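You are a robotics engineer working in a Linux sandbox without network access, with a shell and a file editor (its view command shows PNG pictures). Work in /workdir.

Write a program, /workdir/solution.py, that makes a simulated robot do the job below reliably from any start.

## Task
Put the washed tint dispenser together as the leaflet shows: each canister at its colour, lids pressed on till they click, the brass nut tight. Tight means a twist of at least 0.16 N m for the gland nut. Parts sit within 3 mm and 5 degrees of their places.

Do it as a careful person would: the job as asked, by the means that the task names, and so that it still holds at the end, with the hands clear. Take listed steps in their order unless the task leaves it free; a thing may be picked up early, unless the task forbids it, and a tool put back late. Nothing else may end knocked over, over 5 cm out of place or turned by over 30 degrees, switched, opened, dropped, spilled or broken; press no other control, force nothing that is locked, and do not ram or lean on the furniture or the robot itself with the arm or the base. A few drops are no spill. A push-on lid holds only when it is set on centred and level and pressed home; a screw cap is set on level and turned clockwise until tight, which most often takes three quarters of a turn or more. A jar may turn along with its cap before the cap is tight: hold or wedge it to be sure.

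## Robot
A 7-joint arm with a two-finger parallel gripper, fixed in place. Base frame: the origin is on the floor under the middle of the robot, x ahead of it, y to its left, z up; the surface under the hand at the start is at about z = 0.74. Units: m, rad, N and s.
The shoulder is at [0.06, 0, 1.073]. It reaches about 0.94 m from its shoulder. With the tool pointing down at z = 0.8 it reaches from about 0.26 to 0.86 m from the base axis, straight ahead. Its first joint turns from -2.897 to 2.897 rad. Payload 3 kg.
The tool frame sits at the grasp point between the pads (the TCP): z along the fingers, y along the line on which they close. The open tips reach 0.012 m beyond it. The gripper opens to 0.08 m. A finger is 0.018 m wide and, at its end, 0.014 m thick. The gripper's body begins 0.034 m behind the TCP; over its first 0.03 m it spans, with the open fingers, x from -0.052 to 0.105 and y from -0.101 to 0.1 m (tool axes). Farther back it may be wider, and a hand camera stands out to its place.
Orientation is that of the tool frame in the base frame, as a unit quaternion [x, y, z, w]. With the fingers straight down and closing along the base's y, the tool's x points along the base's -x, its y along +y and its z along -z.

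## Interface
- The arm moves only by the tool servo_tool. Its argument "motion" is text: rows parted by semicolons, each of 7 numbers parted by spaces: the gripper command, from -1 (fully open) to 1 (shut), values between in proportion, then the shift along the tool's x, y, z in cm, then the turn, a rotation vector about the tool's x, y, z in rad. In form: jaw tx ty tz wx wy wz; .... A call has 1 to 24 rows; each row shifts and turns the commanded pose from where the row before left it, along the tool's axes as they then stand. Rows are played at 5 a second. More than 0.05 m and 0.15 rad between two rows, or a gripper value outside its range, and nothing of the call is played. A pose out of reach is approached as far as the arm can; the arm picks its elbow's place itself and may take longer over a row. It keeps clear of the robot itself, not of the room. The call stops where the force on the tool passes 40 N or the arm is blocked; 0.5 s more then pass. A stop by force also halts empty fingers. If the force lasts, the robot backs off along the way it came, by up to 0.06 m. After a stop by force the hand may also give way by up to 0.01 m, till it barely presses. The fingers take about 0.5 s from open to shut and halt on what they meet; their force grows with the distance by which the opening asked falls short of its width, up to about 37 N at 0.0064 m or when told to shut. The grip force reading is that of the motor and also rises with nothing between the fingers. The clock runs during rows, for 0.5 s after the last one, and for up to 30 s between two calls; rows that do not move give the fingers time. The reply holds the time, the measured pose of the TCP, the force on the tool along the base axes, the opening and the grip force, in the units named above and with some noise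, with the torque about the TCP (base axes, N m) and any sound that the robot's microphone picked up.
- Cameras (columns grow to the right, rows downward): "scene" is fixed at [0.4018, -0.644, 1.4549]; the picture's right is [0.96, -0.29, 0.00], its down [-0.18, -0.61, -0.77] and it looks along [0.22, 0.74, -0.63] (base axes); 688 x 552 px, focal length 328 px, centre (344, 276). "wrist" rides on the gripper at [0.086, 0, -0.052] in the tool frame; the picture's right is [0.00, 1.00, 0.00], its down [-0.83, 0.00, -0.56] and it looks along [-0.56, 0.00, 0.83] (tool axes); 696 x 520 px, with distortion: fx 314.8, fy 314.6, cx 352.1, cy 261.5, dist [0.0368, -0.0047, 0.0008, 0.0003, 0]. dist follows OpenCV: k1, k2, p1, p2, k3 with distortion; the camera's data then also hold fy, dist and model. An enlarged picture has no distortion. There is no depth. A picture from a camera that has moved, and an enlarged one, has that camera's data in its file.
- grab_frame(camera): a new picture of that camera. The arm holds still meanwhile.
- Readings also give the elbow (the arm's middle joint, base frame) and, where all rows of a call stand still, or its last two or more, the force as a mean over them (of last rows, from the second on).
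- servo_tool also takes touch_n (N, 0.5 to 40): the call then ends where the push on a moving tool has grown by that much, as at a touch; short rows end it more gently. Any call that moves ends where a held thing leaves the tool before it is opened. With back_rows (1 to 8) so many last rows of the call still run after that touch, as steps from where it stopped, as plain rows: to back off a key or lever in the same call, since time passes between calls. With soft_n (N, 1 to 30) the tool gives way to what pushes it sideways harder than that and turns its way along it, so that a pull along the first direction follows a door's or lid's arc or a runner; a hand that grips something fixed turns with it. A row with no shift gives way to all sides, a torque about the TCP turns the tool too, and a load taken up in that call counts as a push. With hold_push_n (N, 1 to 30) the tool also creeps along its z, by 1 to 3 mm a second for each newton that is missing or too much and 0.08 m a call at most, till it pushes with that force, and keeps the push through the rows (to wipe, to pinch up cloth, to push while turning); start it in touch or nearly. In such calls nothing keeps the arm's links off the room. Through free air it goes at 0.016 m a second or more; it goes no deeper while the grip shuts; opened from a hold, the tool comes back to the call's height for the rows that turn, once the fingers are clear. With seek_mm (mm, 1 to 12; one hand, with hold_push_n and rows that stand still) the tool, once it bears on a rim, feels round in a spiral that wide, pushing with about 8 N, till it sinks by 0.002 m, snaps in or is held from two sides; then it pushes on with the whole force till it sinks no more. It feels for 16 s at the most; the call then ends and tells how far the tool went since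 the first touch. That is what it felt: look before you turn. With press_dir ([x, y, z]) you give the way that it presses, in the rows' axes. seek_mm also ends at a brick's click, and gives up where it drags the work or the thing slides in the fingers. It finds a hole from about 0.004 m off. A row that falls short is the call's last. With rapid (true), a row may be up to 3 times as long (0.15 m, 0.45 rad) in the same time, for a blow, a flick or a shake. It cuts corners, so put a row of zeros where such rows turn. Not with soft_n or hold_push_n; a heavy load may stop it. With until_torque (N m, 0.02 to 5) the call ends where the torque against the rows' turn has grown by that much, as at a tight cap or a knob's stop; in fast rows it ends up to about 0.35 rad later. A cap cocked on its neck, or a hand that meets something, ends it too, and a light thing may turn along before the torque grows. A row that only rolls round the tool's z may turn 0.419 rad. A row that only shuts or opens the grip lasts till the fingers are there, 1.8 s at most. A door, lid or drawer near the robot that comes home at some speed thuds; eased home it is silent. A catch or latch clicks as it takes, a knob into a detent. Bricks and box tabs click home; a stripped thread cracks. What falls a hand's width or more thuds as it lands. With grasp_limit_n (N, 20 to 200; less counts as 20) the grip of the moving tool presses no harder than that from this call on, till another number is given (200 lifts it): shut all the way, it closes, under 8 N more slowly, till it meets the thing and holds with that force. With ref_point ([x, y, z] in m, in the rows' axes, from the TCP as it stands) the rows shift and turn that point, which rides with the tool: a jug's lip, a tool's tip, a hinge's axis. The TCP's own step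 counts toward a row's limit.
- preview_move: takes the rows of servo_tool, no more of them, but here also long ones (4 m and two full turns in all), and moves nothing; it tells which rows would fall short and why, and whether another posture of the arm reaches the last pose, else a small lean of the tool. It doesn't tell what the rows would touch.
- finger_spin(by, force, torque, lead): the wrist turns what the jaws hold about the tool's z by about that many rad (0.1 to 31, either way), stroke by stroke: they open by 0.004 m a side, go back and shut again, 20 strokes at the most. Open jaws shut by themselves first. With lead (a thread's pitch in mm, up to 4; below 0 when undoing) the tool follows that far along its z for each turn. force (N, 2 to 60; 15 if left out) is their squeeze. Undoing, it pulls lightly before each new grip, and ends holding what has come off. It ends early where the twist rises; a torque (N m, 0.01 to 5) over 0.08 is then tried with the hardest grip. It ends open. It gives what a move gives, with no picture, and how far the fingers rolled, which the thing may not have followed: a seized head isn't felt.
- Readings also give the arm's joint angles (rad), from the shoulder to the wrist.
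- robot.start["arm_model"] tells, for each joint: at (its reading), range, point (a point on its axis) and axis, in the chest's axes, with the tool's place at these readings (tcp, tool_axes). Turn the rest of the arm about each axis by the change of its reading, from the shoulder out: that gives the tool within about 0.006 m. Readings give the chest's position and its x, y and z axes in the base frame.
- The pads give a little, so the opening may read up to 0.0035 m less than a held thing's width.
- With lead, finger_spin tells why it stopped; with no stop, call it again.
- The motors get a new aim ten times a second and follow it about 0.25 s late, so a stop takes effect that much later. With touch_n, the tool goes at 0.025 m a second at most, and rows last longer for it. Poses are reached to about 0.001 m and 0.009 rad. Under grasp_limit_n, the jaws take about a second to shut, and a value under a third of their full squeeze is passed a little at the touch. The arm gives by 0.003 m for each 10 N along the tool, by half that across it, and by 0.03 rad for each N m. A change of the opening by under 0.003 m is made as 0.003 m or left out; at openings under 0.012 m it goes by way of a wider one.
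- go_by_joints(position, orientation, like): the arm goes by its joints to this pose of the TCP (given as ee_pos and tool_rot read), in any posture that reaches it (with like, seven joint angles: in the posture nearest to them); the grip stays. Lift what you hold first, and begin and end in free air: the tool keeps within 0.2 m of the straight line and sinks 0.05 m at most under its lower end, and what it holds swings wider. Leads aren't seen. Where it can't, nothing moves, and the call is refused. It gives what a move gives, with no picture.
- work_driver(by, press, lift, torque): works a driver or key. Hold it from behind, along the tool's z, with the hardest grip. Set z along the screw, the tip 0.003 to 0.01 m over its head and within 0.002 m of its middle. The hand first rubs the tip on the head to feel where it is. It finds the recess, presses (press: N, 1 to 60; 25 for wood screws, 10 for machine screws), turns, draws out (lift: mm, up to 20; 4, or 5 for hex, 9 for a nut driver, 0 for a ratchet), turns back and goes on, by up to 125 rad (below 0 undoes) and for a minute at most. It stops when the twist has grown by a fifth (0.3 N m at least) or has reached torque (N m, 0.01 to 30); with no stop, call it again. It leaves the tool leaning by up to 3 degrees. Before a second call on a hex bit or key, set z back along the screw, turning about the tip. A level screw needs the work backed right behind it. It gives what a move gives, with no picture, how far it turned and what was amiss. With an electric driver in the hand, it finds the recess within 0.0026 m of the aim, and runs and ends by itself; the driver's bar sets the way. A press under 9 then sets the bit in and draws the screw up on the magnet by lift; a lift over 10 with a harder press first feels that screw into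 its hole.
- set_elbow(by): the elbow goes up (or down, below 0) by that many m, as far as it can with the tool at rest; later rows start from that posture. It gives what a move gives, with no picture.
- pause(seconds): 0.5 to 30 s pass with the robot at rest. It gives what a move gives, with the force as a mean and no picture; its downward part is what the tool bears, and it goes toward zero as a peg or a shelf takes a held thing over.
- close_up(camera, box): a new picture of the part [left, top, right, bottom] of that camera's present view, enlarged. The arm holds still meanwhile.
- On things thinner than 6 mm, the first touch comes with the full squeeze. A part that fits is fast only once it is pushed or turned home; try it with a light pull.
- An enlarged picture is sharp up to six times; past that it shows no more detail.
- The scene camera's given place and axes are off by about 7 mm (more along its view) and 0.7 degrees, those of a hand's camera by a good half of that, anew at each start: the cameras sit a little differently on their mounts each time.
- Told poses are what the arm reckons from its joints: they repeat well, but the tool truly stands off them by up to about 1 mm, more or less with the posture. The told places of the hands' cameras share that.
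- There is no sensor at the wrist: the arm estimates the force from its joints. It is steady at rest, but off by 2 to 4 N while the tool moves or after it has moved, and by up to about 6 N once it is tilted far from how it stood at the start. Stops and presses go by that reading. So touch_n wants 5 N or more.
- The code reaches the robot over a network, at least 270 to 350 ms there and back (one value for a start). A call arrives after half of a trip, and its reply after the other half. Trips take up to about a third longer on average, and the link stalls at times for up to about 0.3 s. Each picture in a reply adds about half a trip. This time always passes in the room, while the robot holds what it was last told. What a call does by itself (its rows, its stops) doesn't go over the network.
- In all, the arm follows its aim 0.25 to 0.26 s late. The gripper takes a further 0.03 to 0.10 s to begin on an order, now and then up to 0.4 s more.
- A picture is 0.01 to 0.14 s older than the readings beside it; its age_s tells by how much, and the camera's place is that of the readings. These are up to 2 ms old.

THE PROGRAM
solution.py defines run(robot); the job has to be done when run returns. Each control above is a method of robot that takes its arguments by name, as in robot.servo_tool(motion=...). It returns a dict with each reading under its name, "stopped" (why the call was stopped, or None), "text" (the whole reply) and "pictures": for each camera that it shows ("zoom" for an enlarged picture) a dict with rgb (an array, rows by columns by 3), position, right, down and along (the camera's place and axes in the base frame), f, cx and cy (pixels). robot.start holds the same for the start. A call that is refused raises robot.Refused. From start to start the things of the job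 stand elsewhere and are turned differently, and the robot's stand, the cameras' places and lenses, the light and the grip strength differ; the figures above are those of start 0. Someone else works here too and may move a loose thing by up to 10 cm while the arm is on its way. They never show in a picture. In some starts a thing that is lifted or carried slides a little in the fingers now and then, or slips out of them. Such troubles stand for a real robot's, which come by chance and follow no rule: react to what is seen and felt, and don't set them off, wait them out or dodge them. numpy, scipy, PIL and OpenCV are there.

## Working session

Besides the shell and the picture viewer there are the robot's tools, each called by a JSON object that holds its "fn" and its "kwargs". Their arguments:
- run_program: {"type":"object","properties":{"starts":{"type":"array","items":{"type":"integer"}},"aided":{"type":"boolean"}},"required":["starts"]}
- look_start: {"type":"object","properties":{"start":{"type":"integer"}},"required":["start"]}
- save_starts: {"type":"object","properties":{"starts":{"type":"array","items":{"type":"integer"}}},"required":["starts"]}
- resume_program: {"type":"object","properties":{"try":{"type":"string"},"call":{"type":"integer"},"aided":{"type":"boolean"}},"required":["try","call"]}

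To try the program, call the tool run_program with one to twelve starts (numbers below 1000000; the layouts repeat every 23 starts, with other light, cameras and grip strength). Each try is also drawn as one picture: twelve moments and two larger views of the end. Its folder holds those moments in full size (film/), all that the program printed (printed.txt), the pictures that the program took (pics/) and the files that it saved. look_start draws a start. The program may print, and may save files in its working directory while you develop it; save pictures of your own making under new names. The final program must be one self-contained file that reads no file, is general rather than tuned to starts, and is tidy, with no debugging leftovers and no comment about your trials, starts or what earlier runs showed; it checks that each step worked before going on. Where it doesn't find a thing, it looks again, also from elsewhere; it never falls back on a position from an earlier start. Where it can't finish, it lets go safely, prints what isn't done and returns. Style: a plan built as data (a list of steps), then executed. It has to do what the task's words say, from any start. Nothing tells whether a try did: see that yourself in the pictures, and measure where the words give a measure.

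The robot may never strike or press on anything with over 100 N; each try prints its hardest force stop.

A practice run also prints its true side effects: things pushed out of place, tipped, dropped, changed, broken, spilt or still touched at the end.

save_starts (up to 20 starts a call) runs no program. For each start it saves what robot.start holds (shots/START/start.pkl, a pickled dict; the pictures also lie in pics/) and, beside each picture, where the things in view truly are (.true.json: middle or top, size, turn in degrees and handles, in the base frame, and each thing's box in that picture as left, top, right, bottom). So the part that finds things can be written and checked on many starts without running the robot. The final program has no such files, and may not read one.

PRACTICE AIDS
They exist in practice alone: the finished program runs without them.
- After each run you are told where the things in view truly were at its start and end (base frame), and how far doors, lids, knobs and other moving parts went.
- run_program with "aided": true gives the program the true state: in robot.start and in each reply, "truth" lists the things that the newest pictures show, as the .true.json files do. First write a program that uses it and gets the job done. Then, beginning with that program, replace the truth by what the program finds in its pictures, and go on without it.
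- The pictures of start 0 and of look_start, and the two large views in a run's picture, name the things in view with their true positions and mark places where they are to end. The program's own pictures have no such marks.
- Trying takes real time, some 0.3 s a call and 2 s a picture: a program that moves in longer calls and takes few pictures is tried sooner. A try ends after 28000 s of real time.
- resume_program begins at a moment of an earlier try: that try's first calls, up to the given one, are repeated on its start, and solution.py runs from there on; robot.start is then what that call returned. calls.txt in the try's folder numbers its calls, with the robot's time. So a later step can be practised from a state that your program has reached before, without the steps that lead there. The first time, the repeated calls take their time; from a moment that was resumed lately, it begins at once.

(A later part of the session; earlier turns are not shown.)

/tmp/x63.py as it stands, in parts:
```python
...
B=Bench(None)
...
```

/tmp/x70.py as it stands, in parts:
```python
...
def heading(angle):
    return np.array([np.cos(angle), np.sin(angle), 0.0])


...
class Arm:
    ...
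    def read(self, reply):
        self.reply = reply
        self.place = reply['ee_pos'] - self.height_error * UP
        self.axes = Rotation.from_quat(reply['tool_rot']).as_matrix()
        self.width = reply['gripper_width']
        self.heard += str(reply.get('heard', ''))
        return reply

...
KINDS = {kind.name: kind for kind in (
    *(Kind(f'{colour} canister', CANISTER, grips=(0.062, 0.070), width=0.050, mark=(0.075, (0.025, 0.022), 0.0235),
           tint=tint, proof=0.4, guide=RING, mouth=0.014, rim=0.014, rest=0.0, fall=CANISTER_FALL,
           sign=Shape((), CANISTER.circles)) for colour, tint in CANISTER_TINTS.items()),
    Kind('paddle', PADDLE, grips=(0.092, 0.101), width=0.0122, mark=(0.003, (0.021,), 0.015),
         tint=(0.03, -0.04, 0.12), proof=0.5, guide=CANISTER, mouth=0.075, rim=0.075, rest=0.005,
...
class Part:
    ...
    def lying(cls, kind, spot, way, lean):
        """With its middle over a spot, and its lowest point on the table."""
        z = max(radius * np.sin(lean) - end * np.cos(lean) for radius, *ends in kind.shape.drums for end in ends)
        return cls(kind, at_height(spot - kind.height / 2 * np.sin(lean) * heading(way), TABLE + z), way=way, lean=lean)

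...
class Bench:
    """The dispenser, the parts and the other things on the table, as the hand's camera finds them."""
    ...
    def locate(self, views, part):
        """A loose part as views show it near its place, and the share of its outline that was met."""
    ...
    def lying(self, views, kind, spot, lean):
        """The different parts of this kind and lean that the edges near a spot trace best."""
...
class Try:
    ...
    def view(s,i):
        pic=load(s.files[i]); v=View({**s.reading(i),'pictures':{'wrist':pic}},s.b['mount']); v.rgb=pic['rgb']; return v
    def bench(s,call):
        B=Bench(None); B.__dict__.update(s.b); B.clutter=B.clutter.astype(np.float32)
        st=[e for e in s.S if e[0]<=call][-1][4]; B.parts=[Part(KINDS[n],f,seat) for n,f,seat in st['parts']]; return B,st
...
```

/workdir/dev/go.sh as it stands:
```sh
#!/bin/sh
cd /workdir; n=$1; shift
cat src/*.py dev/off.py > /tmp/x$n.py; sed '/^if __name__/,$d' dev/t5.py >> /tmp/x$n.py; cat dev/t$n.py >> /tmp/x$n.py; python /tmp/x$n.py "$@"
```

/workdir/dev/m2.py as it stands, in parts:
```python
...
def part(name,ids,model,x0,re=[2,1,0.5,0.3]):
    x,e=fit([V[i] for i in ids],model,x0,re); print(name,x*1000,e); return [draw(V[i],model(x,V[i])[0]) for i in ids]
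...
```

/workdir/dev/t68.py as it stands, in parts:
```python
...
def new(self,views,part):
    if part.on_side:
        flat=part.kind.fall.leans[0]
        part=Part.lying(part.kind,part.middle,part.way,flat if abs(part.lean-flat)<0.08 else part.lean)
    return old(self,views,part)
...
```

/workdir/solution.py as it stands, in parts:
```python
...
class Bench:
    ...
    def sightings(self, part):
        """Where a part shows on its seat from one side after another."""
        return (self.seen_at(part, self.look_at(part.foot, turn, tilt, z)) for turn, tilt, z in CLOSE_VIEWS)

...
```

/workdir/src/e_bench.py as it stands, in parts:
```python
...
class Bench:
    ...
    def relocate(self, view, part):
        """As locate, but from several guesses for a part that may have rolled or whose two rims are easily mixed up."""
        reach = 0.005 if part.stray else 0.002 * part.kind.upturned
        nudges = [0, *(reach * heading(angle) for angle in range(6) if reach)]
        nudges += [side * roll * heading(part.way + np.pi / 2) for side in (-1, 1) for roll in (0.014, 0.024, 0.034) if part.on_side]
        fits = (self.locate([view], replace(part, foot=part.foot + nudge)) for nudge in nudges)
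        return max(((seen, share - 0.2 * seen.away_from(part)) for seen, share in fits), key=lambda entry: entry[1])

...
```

```bash
cd /workdir; cat src/f_job.py
```

```text
# ---------------------------------------------------------------- the work

TILTS = np.linspace(-0.9, 0.8, 18)
CLEAR = 0.95            # height of the grasp point at which the hand is over all that stands on the deck
CARRY = 0.915           # height of a carried part's foot
TIP = 0.015             # height of the grasp point over what the tilted fingertips bear on
MOST_TILT = 1.05
LEAST_GAP = 0.0015
SEATED = 0.002          # how far over its place a part may stop
LID_HOME = 0.066        # height of a clicked lid over the deck
NUT_GRASP = 0.0805      # height of the grasp point over the deck for turning the nut, with the palm just over the rod
NUT_TIGHT = 0.060       # height of the tight nut over the deck
NUT_TORQUE = 0.25       # well over the twist asked for, since the arm only estimates it
SHORT_STROKES = 6
MOST_TURN = 40.0
ATTEMPTS = 10
REMEDIES = ({'force': 10}, {'force': 10, 'seek_mm': 3}, {'force': 14, 'seek_mm': 3}, {'force': 20})
PLUNGER_REMEDIES = ({'force': 10, 'twist': 0.25}, {'force': 10, 'twist': -0.25}, {'force': 14, 'seek_mm': 3},
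                    {'force': 20, 'twist': 0.25}, {'force': 25, 'twist': -0.25})


def carrying(height):
    """How high the grasp point travels with a part that it holds at this height."""
    return max(CLEAR, CARRY + height)


def pinches(part, goal):
    """Where the fingers may close on a part that is to go to a goal: cost, height and skew."""
    if goal.lean:
        carries = part.kind.fall.carries
        return [(0.8 * abs(np.sin(2 * skew)) + 0.2 * abs(skew) + 10 * abs(height - carries[0][0]), height, skew + turn)
                for height, skew in carries for turn in (0, np.pi)]
    heights, turns = (part.kind.fall.grips, (0, np.pi)) if part.lean else (part.kind.grips, (0,))
    return [(0.1 * rank, height, turn) for rank, height in enumerate(heights) for turn in turns]


def best_yaw(room, skin, part, height, tilt, skew, way_out=np.zeros(3), shunned=()):
    """The cost and yaw of the best way for the hand to stand at a part, to take it out sideways and to rise with it."""
    points = part.grasp_point(height, tilt, skew) + np.outer((0, 0.5, 1) if way_out.any() else 0, way_out)
    top = at_height(points[-1], carrying(height))

    def cost(yaw):
        if not in_reach(top, yaw, tilt, nearest=0.215):
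            return np.inf
        gap = min(room.gap(skin, point, yaw, tilt) for point in points)
        if gap < LEAST_GAP or (part.lean and part.meets(points[0] + skin @ attitude(yaw, tilt).T)):
            return np.inf
        return (np.exp(-gap / 0.003) + 0.01 * abs(yaw - azimuth(top) - 0.5) + 0.4 * (not wrist_allows(points[0], yaw, tilt))
                + 1.5 * (not in_reach(top, yaw, tilt)) + sum(0.5 * np.cos(yaw - other) ** 8 for other in shunned))

    yaws = [yaw_at(top, part.way + skew)] if part.on_side else azimuth(top) + TURNS
    return min((cost(yaw), yaw) for yaw in yaws)


@dataclass(frozen=True)
class Grip:
    """A way to take a part and to put it at a goal."""
    cost: float
    goal: Part = None
    height: float = 0.0
    opening: float = 0.0
    tilt: float = 0.0
    skew: float = 0.0    # at a lying part, the hand's heading against the part's
    yaw: float = 0.0
    goal_yaw: float = 0.0
    dip: float = 0.0     # at the goal, by how much the hand tilts less than with the part upright

    def fits(self, width):
        """Whether shut jaws of this width have the part between them."""
        return self.goal.kind.width - 0.003 < width < self.goal.kind.span(self.skew) + 0.003


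class Job:
    """The actions that the steps of the plan are made of. Each raises Trouble where it does not come out right."""

    def __init__(self, robot):
        self.arm = Arm(robot)
        self.bench = Bench(self.arm)
        self.part = self.grip = self.hold = self.target = None
        self.shunned = []

    def choose_grip(self, part, goal, here, there):
        """The grip that leaves the hand most room, both where the part is and at its goal."""
        kind, best, way_out = part.kind, Grip(np.inf), self.bench.way_out(part)
        slacks = kind.fall.slacks if part.lean > goal.lean + 1 else (0.0,)
        ways = [(cost + 0.25 * tilt ** 2 * (1 + (tilt > 0)) + 0.06 * (spare < 0.01) + slack * (1 + 2 * goal.on_side),
                 tilt, height, spare, skew, slack)
                for tilt, (cost, height, skew), spare, slack in product(TILTS, pinches(part, goal), (0.014, 0.008), slacks)]
        for cost, tilt, height, spare, skew, slack in sorted(ways):
            dip = np.cos(skew) * (goal.lean + slack)
            goal_tilt = tilt + np.cos(skew) * part.lean - dip
            if cost < best.cost and abs(goal_tilt) < MOST_TILT:
                opening, parting = (min(kind.span(skew) + extra, FULL_OPENING) for extra in (spare, 0.008))
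                pick, yaw = best_yaw(here, hand_points(opening), part, height, tilt, skew, way_out, self.shunned)
                if cost + pick < best.cost:
                    put, goal_yaw = best_yaw(there, hand_points(parting), goal, height, goal_tilt, skew)
                    put += 0.5 * max(abs(goal_tilt) - TILTS[-1], 0)
                    if cost + pick + put < best.cost:
                        best = Grip(cost + pick + put, goal, height, opening, tilt, skew, yaw, goal_yaw, dip)
        return best

    def choose_move(self, part):
        """A grip that stands a part on a free spot, or else lays a fallen one there so that it can be stood up next."""
        def best(pairs):
            return min((self.choose_grip(*pair, room, room) for pair in pairs), key=lambda grip: grip.cost, default=Grip(np.inf))

        room, kind = self.bench.room(part), bare(part.kind)
        stands = [Part.standing(kind, spot) for spot in self.bench.free_spots(room)]
        grip = best((part, stand) for stand in stands)
        if part.lean and grip.cost > 0.8:
            beds = [(Part.lying(kind, stand.foot, azimuth(stand.foot) + turn, kind.fall.leans[0]), stand)
                    for stand in stands for turn in (0.5, 1.5)]
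            other = best((part, bed) for bed, stand in beds if best([(bed, stand)]).cost < 0.7)
            grip = other if other.cost + 0.4 < grip.cost else grip
        if part.kind.upturned and grip.cost > 1.2:
            other = best((part, Part.standing(part.kind, stand.foot)) for stand in stands)
            grip = other if other.cost + 0.8 < grip.cost else grip
        return grip

    def make_way(self, step, part):
        """Moves a part that cannot go straight to its seat, or else a neighbour; else looks closer, or draws the part nearer."""
        near = [other for other in self.bench.parts if not other.seat and apart(other.middle, part.middle) < 0.15]
        for other in sorted(near, key=lambda other: apart(other.middle, part.middle)):
            self.part, self.grip = other, self.choose_move(other)
            note('move', other.kind.name, other.middle, other.way, other.lean, self.grip.cost, self.grip.skew, self.grip.tilt, self.grip.height)
            if self.grip.cost < np.inf:
                for action in MOVE_ASIDE:
                    action(self, step)
                return
        if all(apart(part.middle, spot) > 0.06 for spot in self.bench.remapped):
            self.bench.remap(part)
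        else:
            self.draw_nearer(part)

    def draw_nearer(self, part):
        """Bears on a lying part with the fingertips, and rolls or slides it a little towards the robot."""
        def ways(touch):
            behind = (part.middle - touch) @ across
            pull = inward * min(0.04, (2 * behind + 0.012) / (across @ inward))    # any farther, and it would spring back
            for tilt in np.arange(-1, 1.01, 0.1) if part.on_side and behind > -0.002 else ():
                cost, yaw = best_yaw(room, hand_points(opening), Part(part.kind, touch), TIP, tilt, 0, pull)
                yield cost + 0.25 * tilt ** 2 + 10 * apart(touch, part.middle) - 30 * pull @ inward, yaw, tilt, touch, pull

        arm, room, opening = self.arm, self.bench.room(part), part.kind.width / 4
        inward = -heading(azimuth(part.middle))
        across = max(heading(part.way + np.pi / 2), heading(part.way - np.pi / 2), key=inward.dot)
        cost, yaw, tilt, touch, pull = min(chain(*map(ways, part.back())), key=lambda way: way[0], default=(np.inf,) * 5)
        note('draw', cost, yaw, tilt, touch, pull, part.middle, part.way)
        if cost == np.inf:
            raise Trouble('it is out of reach, or there is no room to take it')
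        self.come_over(touch, yaw, tilt, opening)
        arm.shift(at_height(touch - arm.place, -0.004))
        arm.sink(arm.place[2] - touch[2] - TIP + 0.002, 0.003)
        note('bearing', arm.place - touch, arm.reply['force'])
        if arm.place[2] - touch[2] < TIP + 0.009:
            arm.push(8, way=pull)
            note('drawn', arm.place - touch, arm.reply['force'], arm.reply['stopped'])
            part.foot = part.foot + pull - across * (pull @ across) / 2
        self.withdraw()
        arm.grip(FULL_OPENING)

    def come_over(self, point, yaw, tilt, opening):
        self.arm.opening = opening
        self.arm.travel(at_height(point, TRAVEL), yaw, tilt)
        self.arm.move(at_height(point, CLEAR), yaw, tilt)

    def loose(self, kind):
        return sorted((part for part in self.bench.parts if part.kind.name == kind.name and not part.seat),
                      key=lambda part: apart(part.foot, self.arm.place))

    def sight(self, kind):
        """Looks down on a loose part of a kind, and returns it."""
        bench = self.bench
        for _ in range(4):
            if not self.loose(kind):
                bench.search(kind)
            expected = self.loose(kind)[0]
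            shown = bench.notice(bench.look_at(at_height(expected.middle, TABLE), 0, -0.3, TRAVEL))
            for part in self.loose(kind):
                if part in shown and apart(part.middle, expected.middle) < 0.03:
                    if part.on_side and kind.shape is CANISTER:
                        bench.orient(part)
                    return part
            bench.parts = [part for part in bench.parts if part is not expected]
            bench.vacant.append(expected.middle)
        raise Trouble('it was not found')

    def find(self, step):
        """Picks a part of the step's kind and a grip that takes it to its seat, making way for that where needed."""
        bench, kind = self.bench, KINDS[step.part]
        goal = Part(kind, bench.spot(SEATS[step.seat]) + kind.rest * UP, step.seat)
        for _ in range(5):
            part = self.sight(kind)
            if not part.lean:
                self.part, self.grip = part, self.choose_grip(part, goal, bench.room(part), bench.room(part, goal.foot))
                if self.grip.cost < np.inf:
                    return
            self.make_way(step, part)
        raise Trouble('it is out of reach, or there is no room to take it')

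    def follow(self, part):
        view = self.bench.look()
        seen, share = self.bench.relocate(view, part)
        note('locate', share, seen.foot - part.foot, seen.way - part.way, seen.lean)
        if share > 0.3 and not seen.away_from(part):
            part.update(seen)
        elif self.bench.in_sight(view, part):
            self.shunned.append(self.grip.yaw)
            raise Trouble('it is no longer where it was')

    def take(self, step):
        """Comes down on the part, looking on the way that it is still there, and shuts the fingers on it."""
        arm, part, grip, kind = self.arm, self.part, self.grip, self.part.kind
        self.come_over(part.grasp_point(grip.height, grip.tilt, grip.skew), grip.yaw, grip.tilt, grip.opening)
        for floor, pace in ((max(top for *_, top in part.columns()) + 0.025, 0.005), (TABLE, 0.003)):
            self.follow(part)
            point = part.grasp_point(grip.height, grip.tilt, grip.skew)
            arm.shift(at_height(point - arm.place, -0.004))
            if not arm.sink(arm.place[2] - max(point[2], floor), pace):
                self.shunned.append(grip.yaw)
                raise Trouble('the hand touched something near it')
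        if not grip.fits(arm.grip(0)):
            raise Trouble('the fingers did not close on it')
        tilt = np.arcsin(-arm.axes[2, 0]) + np.cos(grip.skew) * part.lean
        self.hold = Hold(kind, (part.foot - arm.place) @ arm.axes @ attitude(0, tilt).T, tilt)
        note('gripped', arm.width, self.hold)

    def lift(self, step):
        arm, bench, part = self.arm, self.bench, self.part
        bench.parts.remove(part)
        if part.kind.stand:
            bench.fixed.append((part.foot, 0.024, TABLE + 0.03))
        way_out, free = bench.way_out(part), 0.034 if part.kind.stand else 0.008
        if way_out.any():
            arm.rise(arm.aim[2] + free)
            arm.move(arm.aim + way_out, step=0.005)
        arm.rise(carrying(self.grip.height))
        if not self.grip.goal.lean:
            self.watch_hold()
        along, out = bench.along_and_out(part.foot)
        if out < -0.02:
            arm.travel(bench.spot(along, 0, arm.aim[2]), arm.yaw, arm.tilt, 0.02)

    def set_down(self, step):
        """Sets the held part on the table at the grip's goal, and lets go."""
        arm, grip, goal = self.arm, self.grip, self.grip.goal
        tilt = self.hold.tilt - grip.dip
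        point = goal.foot - self.hold.pose(np.zeros(3), attitude(grip.goal_yaw, tilt))[1]
        arm.travel(at_height(point, carrying(grip.height)), grip.goal_yaw, tilt, 0.02)
        arm.move(at_height(point, CLEAR), grip.goal_yaw, tilt, 0.02)
        arm.shift(at_height(point - arm.place, -0.004))
        arm.sink(arm.place[2] - point[2] + 0.002, 0.004)
        note('set down', goal.middle, goal.way, goal.lean, self.held_foot() - goal.foot, arm.reply['force'], arm.reply['joint angles'])
        if not grip.fits(arm.width):
            raise Trouble('it slipped out of the fingers')
        if arm.place[2] - point[2] > 0.015:
            self.bench.blocked.append(goal.middle)
            raise Trouble('something is in the way of setting it down')
        arm.grip(arm.width + 0.008)
        self.hold = None
        self.bench.parts.append(goal)
        self.withdraw()

    def put_aside(self, step):
        """Sets the held part down on a free spot instead of at the grip's goal."""
        grip, room = self.grip, self.bench.room(None)
        kind, skin, tilt = grip.goal.kind, hand_points(grip.opening), self.hold.tilt - grip.dip
        goals = [Part.lying(bare(kind) if kind.stand else kind, spot, azimuth(spot) + 0.5 - grip.skew, grip.goal.lean)
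                 for spot in self.bench.free_spots(room)]
        cost, yaw, goal = min(((*best_yaw(room, skin, goal, grip.height, tilt, grip.skew), goal) for goal in goals),
                              key=lambda way: way[0], default=(np.inf, 0, None))
        if cost == np.inf:
            raise Trouble('there is no room to set it down')
        self.grip = replace(grip, goal=goal, goal_yaw=yaw)
        self.arm.rise(carrying(grip.height))
        self.set_down(step)

    def watch_hold(self):
        """A view with the held part's place in it, which follows any slide in the fingers."""
        view = self.bench.look()
        if not self.grip.fits(view.width):
            raise Trouble('it slipped out of the fingers')
        self.hold = self.hold.refitted(view)
        view.held = [self.hold.pose(view.tool, view.tool_axes)]
        return view

    def held_foot(self):
        return self.hold.pose(self.arm.place, self.arm.axes)[1]

    def height_over(self, level):
        """How far the held part's foot is over a level of its seat."""
        return self.held_foot()[2] - self.target[2] - level

    def line_up(self, step):
        """Looks at the held part and its seat together, and brings the one just over the other."""
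        arm, kind, yaw, views = self.arm, self.hold.kind, self.grip.goal_yaw, []
        self.target = self.bench.spot(SEATS[step.seat])
        arm.travel(at_height(self.target, carrying(self.grip.height)), yaw, self.hold.tilt, 0.02)
        for rise in (0.035, 0.009):
            foot = self.target + (kind.mouth + rise) * UP
            arm.move(foot - Rotation.from_rotvec(yaw * UP).apply(self.hold.offset), yaw, self.hold.tilt, 0.02)
            views.append(self.watch_hold())
            self.target, _ = fit(views, lambda foot, _: [(kind.guide, foot, EYE)], at_height(self.target, DECK),
                                 (0.002, 0.002, 0.0005), others=self.bench.screens(self.target))
            note('target', _, self.target - self.bench.spot(SEATS[step.seat]))
        self.home_in(kind.mouth)

    def home_in(self, level):
        """Steps down to just over a level, each step taking out a part of the miss: the joints stick if they are only nudged."""
        for count in range(10):
            miss, spare = self.target - self.held_foot(), self.height_over(level) - 0.002
            if (np.hypot(*miss[:2]) < 0.0003 and spare < 0.001) or self.arm.place[2] - self.arm.aim[2] > 0.003:
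                break
            self.arm.shift(at_height(miss * (0.6 if count else 1), -np.clip(spare, 0, 0.002)))
        note('miss', count, self.target - self.held_foot())

    def lower(self, step):
        """Lets the part down into its seat. Where it sticks it is pushed, and where it bears on a rim it feels for the hole."""
        arm, kind = self.arm, self.hold.kind
        if kind.rim < kind.mouth and arm.sink(self.height_over(kind.rim) - 0.008, 0.002):
            self.home_in(kind.rim)
        for remedy in PLUNGER_REMEDIES if kind.shape is PLUNGER else REMEDIES:
            arm.sink(self.height_over(kind.rest) + 0.0015, 0.002)
            note('lower', self.height_over(kind.rest), self.target - self.held_foot(), arm.reply['force'])
            if self.height_over(kind.rest) > SEATED:
                arm.push(**remedy)
                note('REMEDY', remedy, self.height_over(kind.rest), self.target - self.held_foot(), arm.reply['stopped'])
            if self.height_over(kind.rest) < SEATED or 'snap' in arm.heard:
                return
        if self.height_over(kind.rest) > (0.0045 if kind.shape is NUT else 0.003):
            raise Trouble('it would not go in')

    def release(self, step):
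        kind = self.hold.kind
        self.arm.grip(kind.width + 0.008)
        self.part, self.hold = Part(kind, self.target + kind.rest * UP, step.seat), None
        self.bench.parts.append(self.part)

    def press(self, step):
        """Presses the lid home with a fingertip on either side of the shaft."""
        arm, top = self.arm, self.part.foot + self.part.kind.height * UP
        corner = attitude(arm.yaw, arm.tilt) @ [0.009 * np.sign(round(arm.tilt, 1)), 0, 0.012]
        arm.rise(top[2] + 0.02)
        arm.opening = 0.026
        arm.shift(top - corner + 0.004 * UP - arm.place, 0.004)
        arm.sink(0.006, 0.002)
        for force in (18, 26, 34):
            if 'snap' not in arm.heard:
                arm.push(force)
                note('press', force, arm.heard, arm.place + corner - top, arm.reply['force'], arm.reply['stopped'])
        if 'snap' not in arm.heard:
            raise Trouble('it did not click')
        self.part.foot = self.target + LID_HOME * UP

    def choose_swing(self, point):
        """The tilt at which the hand can turn farthest round the nut, and the yaws from and to which it does."""
        room, skin, swings = self.bench.room(self.part, point), hand_points(self.part.kind.width + 0.008), []
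        for tilt in TILTS:
            low = None
            for yaw in azimuth(point) + np.arange(*YAW_RANGE, 0.05):
                free = room.gap(skin, point, yaw, tilt) > 0.005 and in_reach(at_height(point, 0.93), yaw, tilt)
                low = (yaw if low is None else low) if free else None
                if free and yaw - low > 0.3:
                    swings.append((yaw - low - 4 * abs(tilt), tilt, (yaw + low) / 2, min((yaw - low) / 2, 0.95)))
        if not swings:
            raise Trouble('there is no room to turn it')
        _, tilt, middle, half = max(swings)
        return tilt, middle + half, middle - half

    def screw(self, step):
        """Turns the nut down stroke by stroke, till the twist, which is only an estimate, has cut many in a row short."""
        arm, point, width = self.arm, self.target + NUT_GRASP * UP, self.part.kind.width
        tilt, start, end = self.choose_swing(point)
        note('swing', tilt, start - azimuth(point), end - azimuth(point))
        arm.rise(0.93)
        arm.opening = width + 0.008
        arm.travel(at_height(point, 0.93), start, tilt)
        arm.move(at_height(point, 0.93), start, tilt)
        arm.shift(at_height(point - arm.place, -0.004))
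        if not arm.sink(arm.place[2] - point[2], 0.003):
            raise Trouble('the hand touched something near it')
        turned, stops = 0.0, 0
        while stops < SHORT_STROKES:
            if turned > MOST_TURN:
                raise Trouble('it does not get tight')
            arm.move(point, start, tilt)
            arm.shift(point - arm.place)
            if abs(arm.grip(0) - width) > 0.003:
                raise Trouble('the fingers did not close on it')
            arm.play(arm.rows_to(arm.aim, end, tilt, 1, 0.1), until_torque=NUT_TORQUE)
            stops = stops + 1 if 'torque' in str(arm.reply['stopped']) and start - arm.yaw < 0.55 else 0
            turned += max(start - arm.yaw, 0.1)
            note('stroke', turned, stops, arm.width, arm.reply['gripper_force'], arm.place - point, arm.reply['force'], arm.reply['ft_torque'])
            arm.grip(width + 0.008)
        self.part.foot = self.target + NUT_TIGHT * UP

    def check(self, step):
        """Rises from the part, and sees that it sits at its place."""
        arm, bench, part = self.arm, self.bench, self.part
        arm.rise(max(0.93, part.foot[2] + part.kind.height + 0.03))
        arm.grip(FULL_OPENING)
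        first = bench.seen_at(part, bench.look())
        self.withdraw()
        if not any(foot is not None and -0.003 < foot[2] - part.foot[2] < part.kind.leeway for foot in chain([first], bench.sightings(part))):
            raise Trouble('it does not sit at its place')

    def withdraw(self):
        self.arm.rise(CLEAR)
        self.arm.move(drawn_in(at_height(self.arm.aim, TRAVEL), self.arm.yaw, self.arm.tilt), step=0.045)

    def recover(self, step, attempt):
        """Gets clear after a trouble, and sees where the part is. Returns the action to go on from."""
        arm, bench, kind = self.arm, self.bench, KINDS[step.part]
        if self.hold and self.grip.fits(arm.grip(0)):
            if self.grip.goal.seat and attempt % 2:
                arm.rise(carrying(self.grip.height))
                return step.actions.index(Job.line_up)
            self.put_aside(step)
            return 0
        if arm.opening == 0 and arm.width > 0.003:
            arm.grip(arm.width + 0.008)
        self.hold = None
        self.withdraw()
        arm.grip(FULL_OPENING)
        bench.notice(bench.look_at(at_height(arm.place, TABLE), 0, -0.3, TRAVEL))
        bench.parts = [part for part in bench.parts if (part.kind.name, part.seat) != (kind.name, step.seat)]
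        if self.target is not None:
            self.part = Part(kind, self.target + kind.rest * UP, step.seat)
            if any(foot is not None for foot in bench.sightings(self.part)):
                bench.parts.append(self.part)
                return step.actions.index(Job.release) + 1
        return 0

    def do(self, step):
        self.target, self.shunned, self.arm.heard = None, [], ''
        for attempt in range(ATTEMPTS):
            try:
                for action in step.actions[self.recover(step, attempt) if attempt else 0:]:
                    action(self, step)
                return
            except Trouble as trouble:
                print(f'{step}: {trouble}')
                note('TROUBLE', trouble, self.arm.place)
        raise Trouble('it failed again and again')

    def let_go(self, step):
        """Sets down what the hand still holds, and gets clear."""
        if self.hold and self.arm.width > 0.003:
            self.put_aside(step)
        self.arm.grip(self.arm.width + 0.008)
        self.withdraw()


@dataclass(frozen=True)
class Step:
    part: str
    seat: str
    actions: tuple

    def __str__(self):
        return f'{self.part} ({self.seat} seat)'


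MOVE_ASIDE = (Job.take, Job.lift, Job.set_down)
PUT_IN = (Job.find, Job.take, Job.lift, Job.line_up, Job.lower, Job.release)
PLAN = [
    *(Step(f'{colour} canister', colour, (*PUT_IN, Job.check)) for colour in RING_ALONG),
    *(Step('paddle', colour, (*PUT_IN, Job.check)) for colour in RING_ALONG),
    *(Step('lid', colour, (*PUT_IN, Job.press, Job.check)) for colour in RING_ALONG),
    Step('plunger', 'barrel', (*PUT_IN, Job.check)),
    Step('nut', 'barrel', (*PUT_IN, Job.screw, Job.check)),
]


def run(robot):
    job, left = Job(robot), list(PLAN)
    try:
        job.bench.survey()
        while left:
            job.do(left[0])
            left.pop(0)
    except (Trouble, robot.Refused) as trouble:
        print(f'Stopped: {trouble}. Not done: {", ".join(map(str, left))}.')
        try:
            job.let_go(left[0])
        except (Trouble, robot.Refused) as further:
            print(f'The hand is not clear: {further}.')
```

```bash
cd /workdir; cat dev/t69.py; echo -----; cat dev/t70.py; echo ----; cat dev/r9.py; echo ---; cat dev/sum.sh
```

```text
import re
# replay every follow() on a lying part in the dev runs: old against new
for d in sorted(glob.glob('/workdir/runs/0[5-7]*')):
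    if not os.path.exists(d+'/log.txt') or not os.path.exists(d+'/log.pkl'): continue
    L=open(d+'/log.txt').read().split('\n'); T=None; p=None
    for l in L:
        m=re.match(r'(\d+) move (.*) \[(\S+) (\S+) (\S+)\] (\S+) (\S+) (\S+)',l)
        if m:
            way,lean=float(m[6]),float(m[7]); kind=bare(KINDS[m[2]]); p=None
            if 0.5<lean<2.6:
                p=Part.lying(kind,np.zeros(3),way,lean); p.foot=p.foot+np.array([float(m[k]) for k in (3,4,5)])/1000-p.middle
        if '=====' in l or 'gripped' in l: p=None
        m=re.match(r'(\d+) locate (\S+)',l)
        if m and p:
            try: T=T or Try(os.path.basename(d)); v=T.view(int(m[1])-1)
            except Exception as e: continue
            B=Bench(None); q,share=B.relocate(v,p)
            print(d[-11:],m[1],kind.name[:6],m[2],'%.2f'%share,'%.0f'%(1000*apart(q.middle,p.middle)),'AWAY' if q.away_from(p) else '',end=' | ')
            if share>0.3: p=q
-----
T=Try('070_start69'); B=Bench(None); ims=[]
p=Part.lying(KINDS['yellow canister'],np.zeros(3),2.393,1.544); p.foot=p.foot+np.array([432.6,746.1,762.9])/1000-p.middle
for i in [f for f in T.frames if 86<=f<=106]:
    v=T.view(i); q,share=B.relocate(v,p); print(i+1,q.middle,q.way,q.lean,share)
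    best=max((B.locate([v],Part.lying(p.kind,p.middle+[dx,dy,0],p.way+dw,1.57)) for dx in np.arange(-0.03,0.031,0.01) for dy in np.arange(-0.03,0.031,0.01) for dw in (-0.2,0,0.2)),key=lambda e:e[1]); print('   best',best[0].middle,best[0].way,best[0].lean,best[1])
    im=draw(v,q.pieces(),k=2); c=np.int32(2*v.project(q.middle)); ims.append(np.pad(im,((200,200),(200,200),(0,0)))[max(c[1],0):max(c[1],0)+400,c[0]:c[0]+360][:,:,::-1])
cv2.imwrite('/tmp/a.png',np.hstack(ims))
----
def old_views(B, run):
    import glob, json, os
    d = glob.glob('/workdir/runs/' + run)[0]; R = pickle.load(open(d + '/log.pkl', 'rb'))['replies']
    fs = sorted((f for f in glob.glob(d + '/pics/*_wrist.png') if '/000_' not in f), key=lambda f: int(os.path.basename(f).split('_')[0]))
    frames = [i for i, r in enumerate(R) if r[0] == 'grab_frame']; out = []
    for i, f in list(zip(frames, fs))[:22]:
        pic = json.load(open(f[:-4] + '.json')); pic['rgb'] = cv2.imread(f)[:, :, ::-1].copy()
        out.append(View({**R[i - 1][2], 'pictures': {'wrist': pic}}, B.mount))
    first = pickle.loads(pickle.load(open(d + '/log.pkl', 'rb'))['state'][0][4])
    B.views = out; B.masks = [*B.fixed, *(c for n, f, s in first['parts'] for c in Part(KINDS[n], f, s).columns())]
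def _run(robot):
    run, call = CASE[:2]
    job, index, first = restore(robot, run, call)
    job.target = None; job.hold = None; B = job.bench; old_views(B, run)
    if len(CASE) > 2:
        B.clutter = B.map_clutter(B.views)
        B.parts = [p for p in B.parts if p.kind.name != 'yellow canister'] + [Part.lying(KINDS['yellow canister'], np.array([*CASE[2], 0]), CASE[3], 1.57)]
    for step in PLAN[index:index + 1]: job.do(step)
---
#!/bin/sh
cd /workdir; for d in runs/$1_*; do echo "== $d"; grep -E "SURVEY|TROUBLE|REMEDY|move|set down|GAVE|thud" $d/log.txt | cut -c1-150 | head -${2:-12}; done
```

```bash
cd /workdir; python - <<'E'
p='src/e_bench.py'; s=open(p).read()
old="""        nudges += [side * roll * heading(part.way + np.pi / 2) for side in (-1, 1) for roll in (0.014, 0.024, 0.034) if part.on_side]
"""
new="""        if part.on_side:
            nudges += [far * heading(part.way + quarter * np.pi / 2) for quarter in range(4) for far in (0.014, 0.024, 0.034)]
"""
assert old in s
s=s.replace(old,new); open(p,'w').write(s)
E
(time timeout 500 dev/go.sh 69) 2>&1 | tail -20
```

```text
055_start42 102 yellow 0.887 0.90 1  | 055_start42 107 yellow 0.905 0.91 0  | 055_start42 190 yellow 0.848 0.85 1  | 055_start42 195 yellow 0.883 0.88 0  | 055_start42 218 yellow 0.901 0.91 1  | 055_start42 223 yellow 0.905 0.91 0  | 057_start36 278 blue c 0.915 0.92 2  | 057_start36 283 blue c 0.896 0.90 1  | 057_start36 305 blue c 0.857 0.86 1  | 057_start36 310 blue c 0.890 0.89 1  | 060_start57 371 paddle 0.752 0.75 1  | 060_start57 376 paddle 0.806 0.80 0  | 060_start57 452 paddle 0.720 0.71 1  | 060_start57 457 paddle 0.783 0.78 0  | 060_start57 481 paddle 0.709 0.70 0  | 060_start57 486 paddle 0.698 0.70 0  | 062_start69 173 yellow 0.849 0.85 1  | 062_start69 178 yellow 0.892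 0.89 0  | 062_start69 202 yellow 0.908 0.91 1  | 062_start69 207 yellow 0.905 0.91 0  | 063_start69 93 yellow 0.886 0.90 2  | 063_start69 98 yellow 0.973 0.97 0  | 063_start69 183 yellow 0.875 0.86 0  | 063_start69 188 yellow 0.913 0.91 1  | 063_start69 278 yellow 0.895 0.89 1  | 063_start69 283 yellow 0.899 0.90 0  | 063_start69 432 yellow 0.877 0.88 1  | 063_start69 437 yellow 0.847 0.85 1  | 066_start84 174 red ca 0.786 0.79 1  | 066_start84 179 red ca 0.910 0.92 0  | 066_start84 210 red ca 0.844 0.84 1  | 066_start84 215 red ca 0.917 0.92 0  | 066_start89 169 red ca 0.840 0.84 1  | 066_start89 174 red ca 0.897 0.90 0  | 066_start89 292 red ca 0.809 0.81 1  | 066_start89 297 red ca 0.878 0.88 0  | 066_start89 453 yellow 0.869 0.88 1  | 066_start89 458 yellow 0.811 0.80 0  | 066_start89 523 yellow 0.888 0.88 1  | 066_start89 528 yellow 0.872 0.87 1  | 066_start89 615 yellow 0.875 0.88 1  | 066_start89 620 yellow 0.858 0.86 0  | 066_start89 1014 lid 0.976 0.98 8  | 066_start89 1019 lid 1.000 1.00 1  | 067_start92 351 yellow 0.791 0.78 2  | 067_start92 356 yellow 0.682 0.68 0  | 067_start92 386 yellow 0.862 0.86 1  | 067_start92 391 yellow 0.897 0.90 1  | 070_start69 100 yellow 0.501 0.50 5  | 070_start69 105 yellow 0.421 0.74 22 AWAY | 
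real	0m10.951s
user	0m10.602s
sys	0m0.157s
```

```bash
cd /workdir; timeout 500 dev/go.sh 70 2>&1 | tail -20
```

```text
92 [0.4324 0.7459 0.7633] 2.390868056257151 1.5379255829375011 0.4992619752883911
   best [0.4217 0.755  0.7647] 2.420945019535747 1.530702253063091 0.6557394
96 [0.4208 0.757  0.7614] 2.389609565673817 1.5432294934968533 0.4979166865348816
   best [0.4205 0.757  0.7621] 2.36475782789677 1.6102554157391769 0.8177083
100 [0.4359 0.7423 0.7644] 2.378860077802509 1.5256428505767754 0.5043258666992188
   best [0.4211 0.7567 0.7633] 2.371877380083395 1.594524662512452 0.93193716
105 [0.4201 0.7579 0.7643] 2.373062815515331 1.5743750330124033 0.75652174949646
   best [0.4203 0.7576 0.7644] 2.371131655672862 1.5755253022094187 0.9402174
```

```bash
cd /workdir; cat > dev/t71.py <<'E'
T=Try('070_start69'); B=Bench(None)
p=Part.lying(KINDS['yellow canister'],np.zeros(3),2.393,1.544); p.foot=p.foot+np.array([432.6,746.1,762.9])/1000-p.middle
for i in [f for f in T.frames if 86<=f<=106]:
    v=T.view(i); print(i+1)
    for far in (0.008,0.011,0.014,0.017,0.02,0.024):
        for g in (replace(p,foot=p.foot+far*heading(p.way)), Part.lying(p.kind,p.middle+far*heading(p.way),p.way,1.57)):
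            q,s=B.locate([v],g); print('   ',far,q.middle,'%.2f %.2f %.2f'%(q.way,q.lean,s),end=' |')
        print()
E
dev/go.sh 71
```

```text
92
    0.008 [0.4255 0.7531 0.7625] 2.38 1.57 0.44 |    0.008 [0.4222 0.7552 0.7639] 2.38 1.57 0.67 |
    0.011 [0.4222 0.7566 0.762 ] 2.39 1.54 0.68 |    0.011 [0.4223 0.7552 0.7639] 2.38 1.57 0.66 |
    0.014 [0.4222 0.7566 0.762 ] 2.40 1.54 0.67 |    0.014 [0.4222 0.7553 0.7637] 2.38 1.57 0.66 |
    0.017 [0.4222 0.7568 0.7619] 2.40 1.54 0.69 |    0.017 [0.4222 0.7553 0.7637] 2.38 1.57 0.66 |
    0.02 [0.4188 0.7599 0.7621] 2.38 1.57 0.48 |    0.02 [0.4178 0.7598 0.7634] 2.36 1.60 0.49 |
    0.024 [0.4146 0.7636 0.7625] 2.38 1.56 0.48 |    0.024 [0.4144 0.7628 0.7638] 2.37 1.59 0.50 |
96
    0.008 [0.4216 0.7561 0.7625] 2.39 1.55 0.69 |    0.008 [0.4232 0.7543 0.7649] 2.38 1.56 0.68 |
    0.011 [0.4211 0.7567 0.7618] 2.39 1.54 0.71 |    0.011 [0.4227 0.7548 0.7642] 2.39 1.56 0.67 |
    0.014 [0.4208 0.757  0.7614] 2.39 1.54 0.70 |    0.014 [0.4224 0.7552 0.7638] 2.39 1.56 0.65 |
    0.017 [0.4205 0.7575 0.7609] 2.39 1.54 0.68 |    0.017 [0.4206 0.757  0.762 ] 2.37 1.60 0.79 |
    0.02 [0.4196 0.7582 0.7602] 2.37 1.59 0.84 |    0.02 [0.4158 0.7613 0.7639] 2.38 1.60 0.51 |
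    0.024 [0.4151 0.7622 0.7625] 2.38 1.56 0.48 |    0.024 [0.4153 0.7619 0.7635] 2.38 1.60 0.52 |
100
    0.008 [0.4236 0.7541 0.7651] 2.38 1.52 0.62 |    0.008 [0.4233 0.7543 0.7654] 2.37 1.56 0.69 |
    0.011 [0.4212 0.7571 0.7622] 2.39 1.54 0.69 |    0.011 [0.4214 0.7569 0.7625] 2.39 1.54 0.65 |
    0.014 [0.4212 0.7571 0.7621] 2.39 1.54 0.69 |    0.014 [0.4211 0.7567 0.7633] 2.37 1.59 0.92 |
    0.017 [0.4209 0.7568 0.763 ] 2.37 1.59 0.91 |    0.017 [0.421  0.7567 0.7633] 2.37 1.59 0.93 |
    0.02 [0.4209 0.7569 0.763 ] 2.37 1.59 0.91 |    0.02 [0.4211 0.7566 0.7636] 2.37 1.61 0.84 |
    0.024 [0.4182 0.7594 0.7633] 2.38 1.59 0.48 |    0.024 [0.4138 0.7636 0.7641] 2.37 1.61 0.47 |
105
    0.008 [0.4238 0.7542 0.7644] 2.38 1.55 0.72 |    0.008 [0.4203 0.7575 0.7644] 2.37 1.57 0.93 |
    0.011 [0.4203 0.7576 0.7644] 2.37 1.57 0.93 |    0.011 [0.4203 0.7576 0.7644] 2.37 1.58 0.92 |
    0.014 [0.4203 0.7576 0.7644] 2.37 1.57 0.95 |    0.014 [0.4203 0.7576 0.7644] 2.37 1.58 0.95 |
    0.017 [0.4202 0.7577 0.7644] 2.37 1.57 0.95 |    0.017 [0.4203 0.7576 0.7644] 2.37 1.58 0.95 |
    0.02 [0.4202 0.7577 0.7644] 2.37 1.57 0.95 |    0.02 [0.4202 0.7577 0.7644] 2.37 1.58 0.96 |
    0.024 [0.4202 0.7577 0.7644] 2.37 1.57 0.94 |    0.024 [0.4202 0.7577 0.7644] 2.37 1.58 0.96 |
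```

```bash
cd /workdir; sed -i 's/share - 0.2 \* seen.away_from(part)/share - 0.12 * seen.away_from(part)/' src/e_bench.py; dev/go.sh 69 | tr '|' '\n' | grep -c . ; dev/go.sh 69 | tr '|' '\n' | grep AWAY; dev/go.sh 70; ./build.sh final; python -m pyflakes solution.py 2>&1 | head; grep -n "note(" solution.py; awk 'length>140' solution.py | wc -l
```

```text
51
 070_start69 100 yellow 0.501 0.57 16 AWAY 
92 [0.4222 0.7566 0.762 ] 2.3952301329687122 1.5433729253402702 0.5466666865348816
   best [0.4217 0.755  0.7647] 2.420945019535747 1.530702253063091 0.6557394
96 [0.4208 0.757  0.7614] 2.389609565673817 1.5432294934968533 0.5779166865348816
   best [0.4205 0.757  0.7621] 2.36475782789677 1.6102554157391769 0.8177083
100 [0.4212 0.7571 0.7621] 2.393204294984792 1.537532722671013 0.5710994648933411
   best [0.4211 0.7567 0.7633] 2.371877380083395 1.594524662512452 0.93193716
105 [0.4201 0.7579 0.7643] 2.373062815515331 1.5743750330124033 0.83652174949646
   best [0.4203 0.7576 0.7644] 2.371131655672862 1.5755253022094187 0.9402174
1576 solution.py
python3.13: No module named pyflakes
1
```

```bash
cd /workdir; awk 'length>140 {print FILENAME": "FNR": "length}' solution.py; python - <<'E'
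import ast,re,collections
s=open('solution.py').read(); t=ast.parse(s)
words=collections.Counter(re.findall(r'[A-Za-z_]\w*',s))
names=set()
for n in ast.walk(t):
    if isinstance(n,(ast.FunctionDef,ast.ClassDef)): names.add(n.name)
    elif isinstance(n,ast.Name) and isinstance(n.ctx,ast.Store): names.add(n.id)
    elif isinstance(n,ast.alias): names.add(n.asname or n.name)
    elif isinstance(n,ast.Attribute) and isinstance(n.ctx,ast.Store): names.add(n.attr)
print([n for n in names if words[n]<2])
# locals stored but never loaded
for f in ast.walk(t):
    if isinstance(f,ast.FunctionDef):
        st={n.id for n in ast.walk(f) if isinstance(n,ast.Name) and isinstance(n.ctx,ast.Store)}
        ld={n.id for n in ast.walk(f) if isinstance(n,ast.Name) and isinstance(n.ctx,ast.Load)}
        if st-ld-{'_'}: print(f.name,st-ld-{'_'})
print(re.findall(r'open\(|pickle|truth|start \d',s))
E
```

```text
solution.py: 1494: 142
['__str__', 'run']
[]
```

```bash
cd /workdir; python - <<'E'
p='src/f_job.py'; s=open(p).read()
old="""        if not any(foot is not None and -0.003 < foot[2] - part.foot[2] < part.kind.leeway for foot in chain([first], bench.sightings(part))):
"""
new="""        seen = (foot for foot in chain([first], bench.sightings(part)) if foot is not None)
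        if not any(-0.003 < foot[2] - part.foot[2] < part.kind.leeway for foot in seen):
"""
assert old in s
open(p,'w').write(s.replace(old,new))
E
./build.sh final; cp solution.py dev/final_071.py
```

```text
1577 solution.py
```

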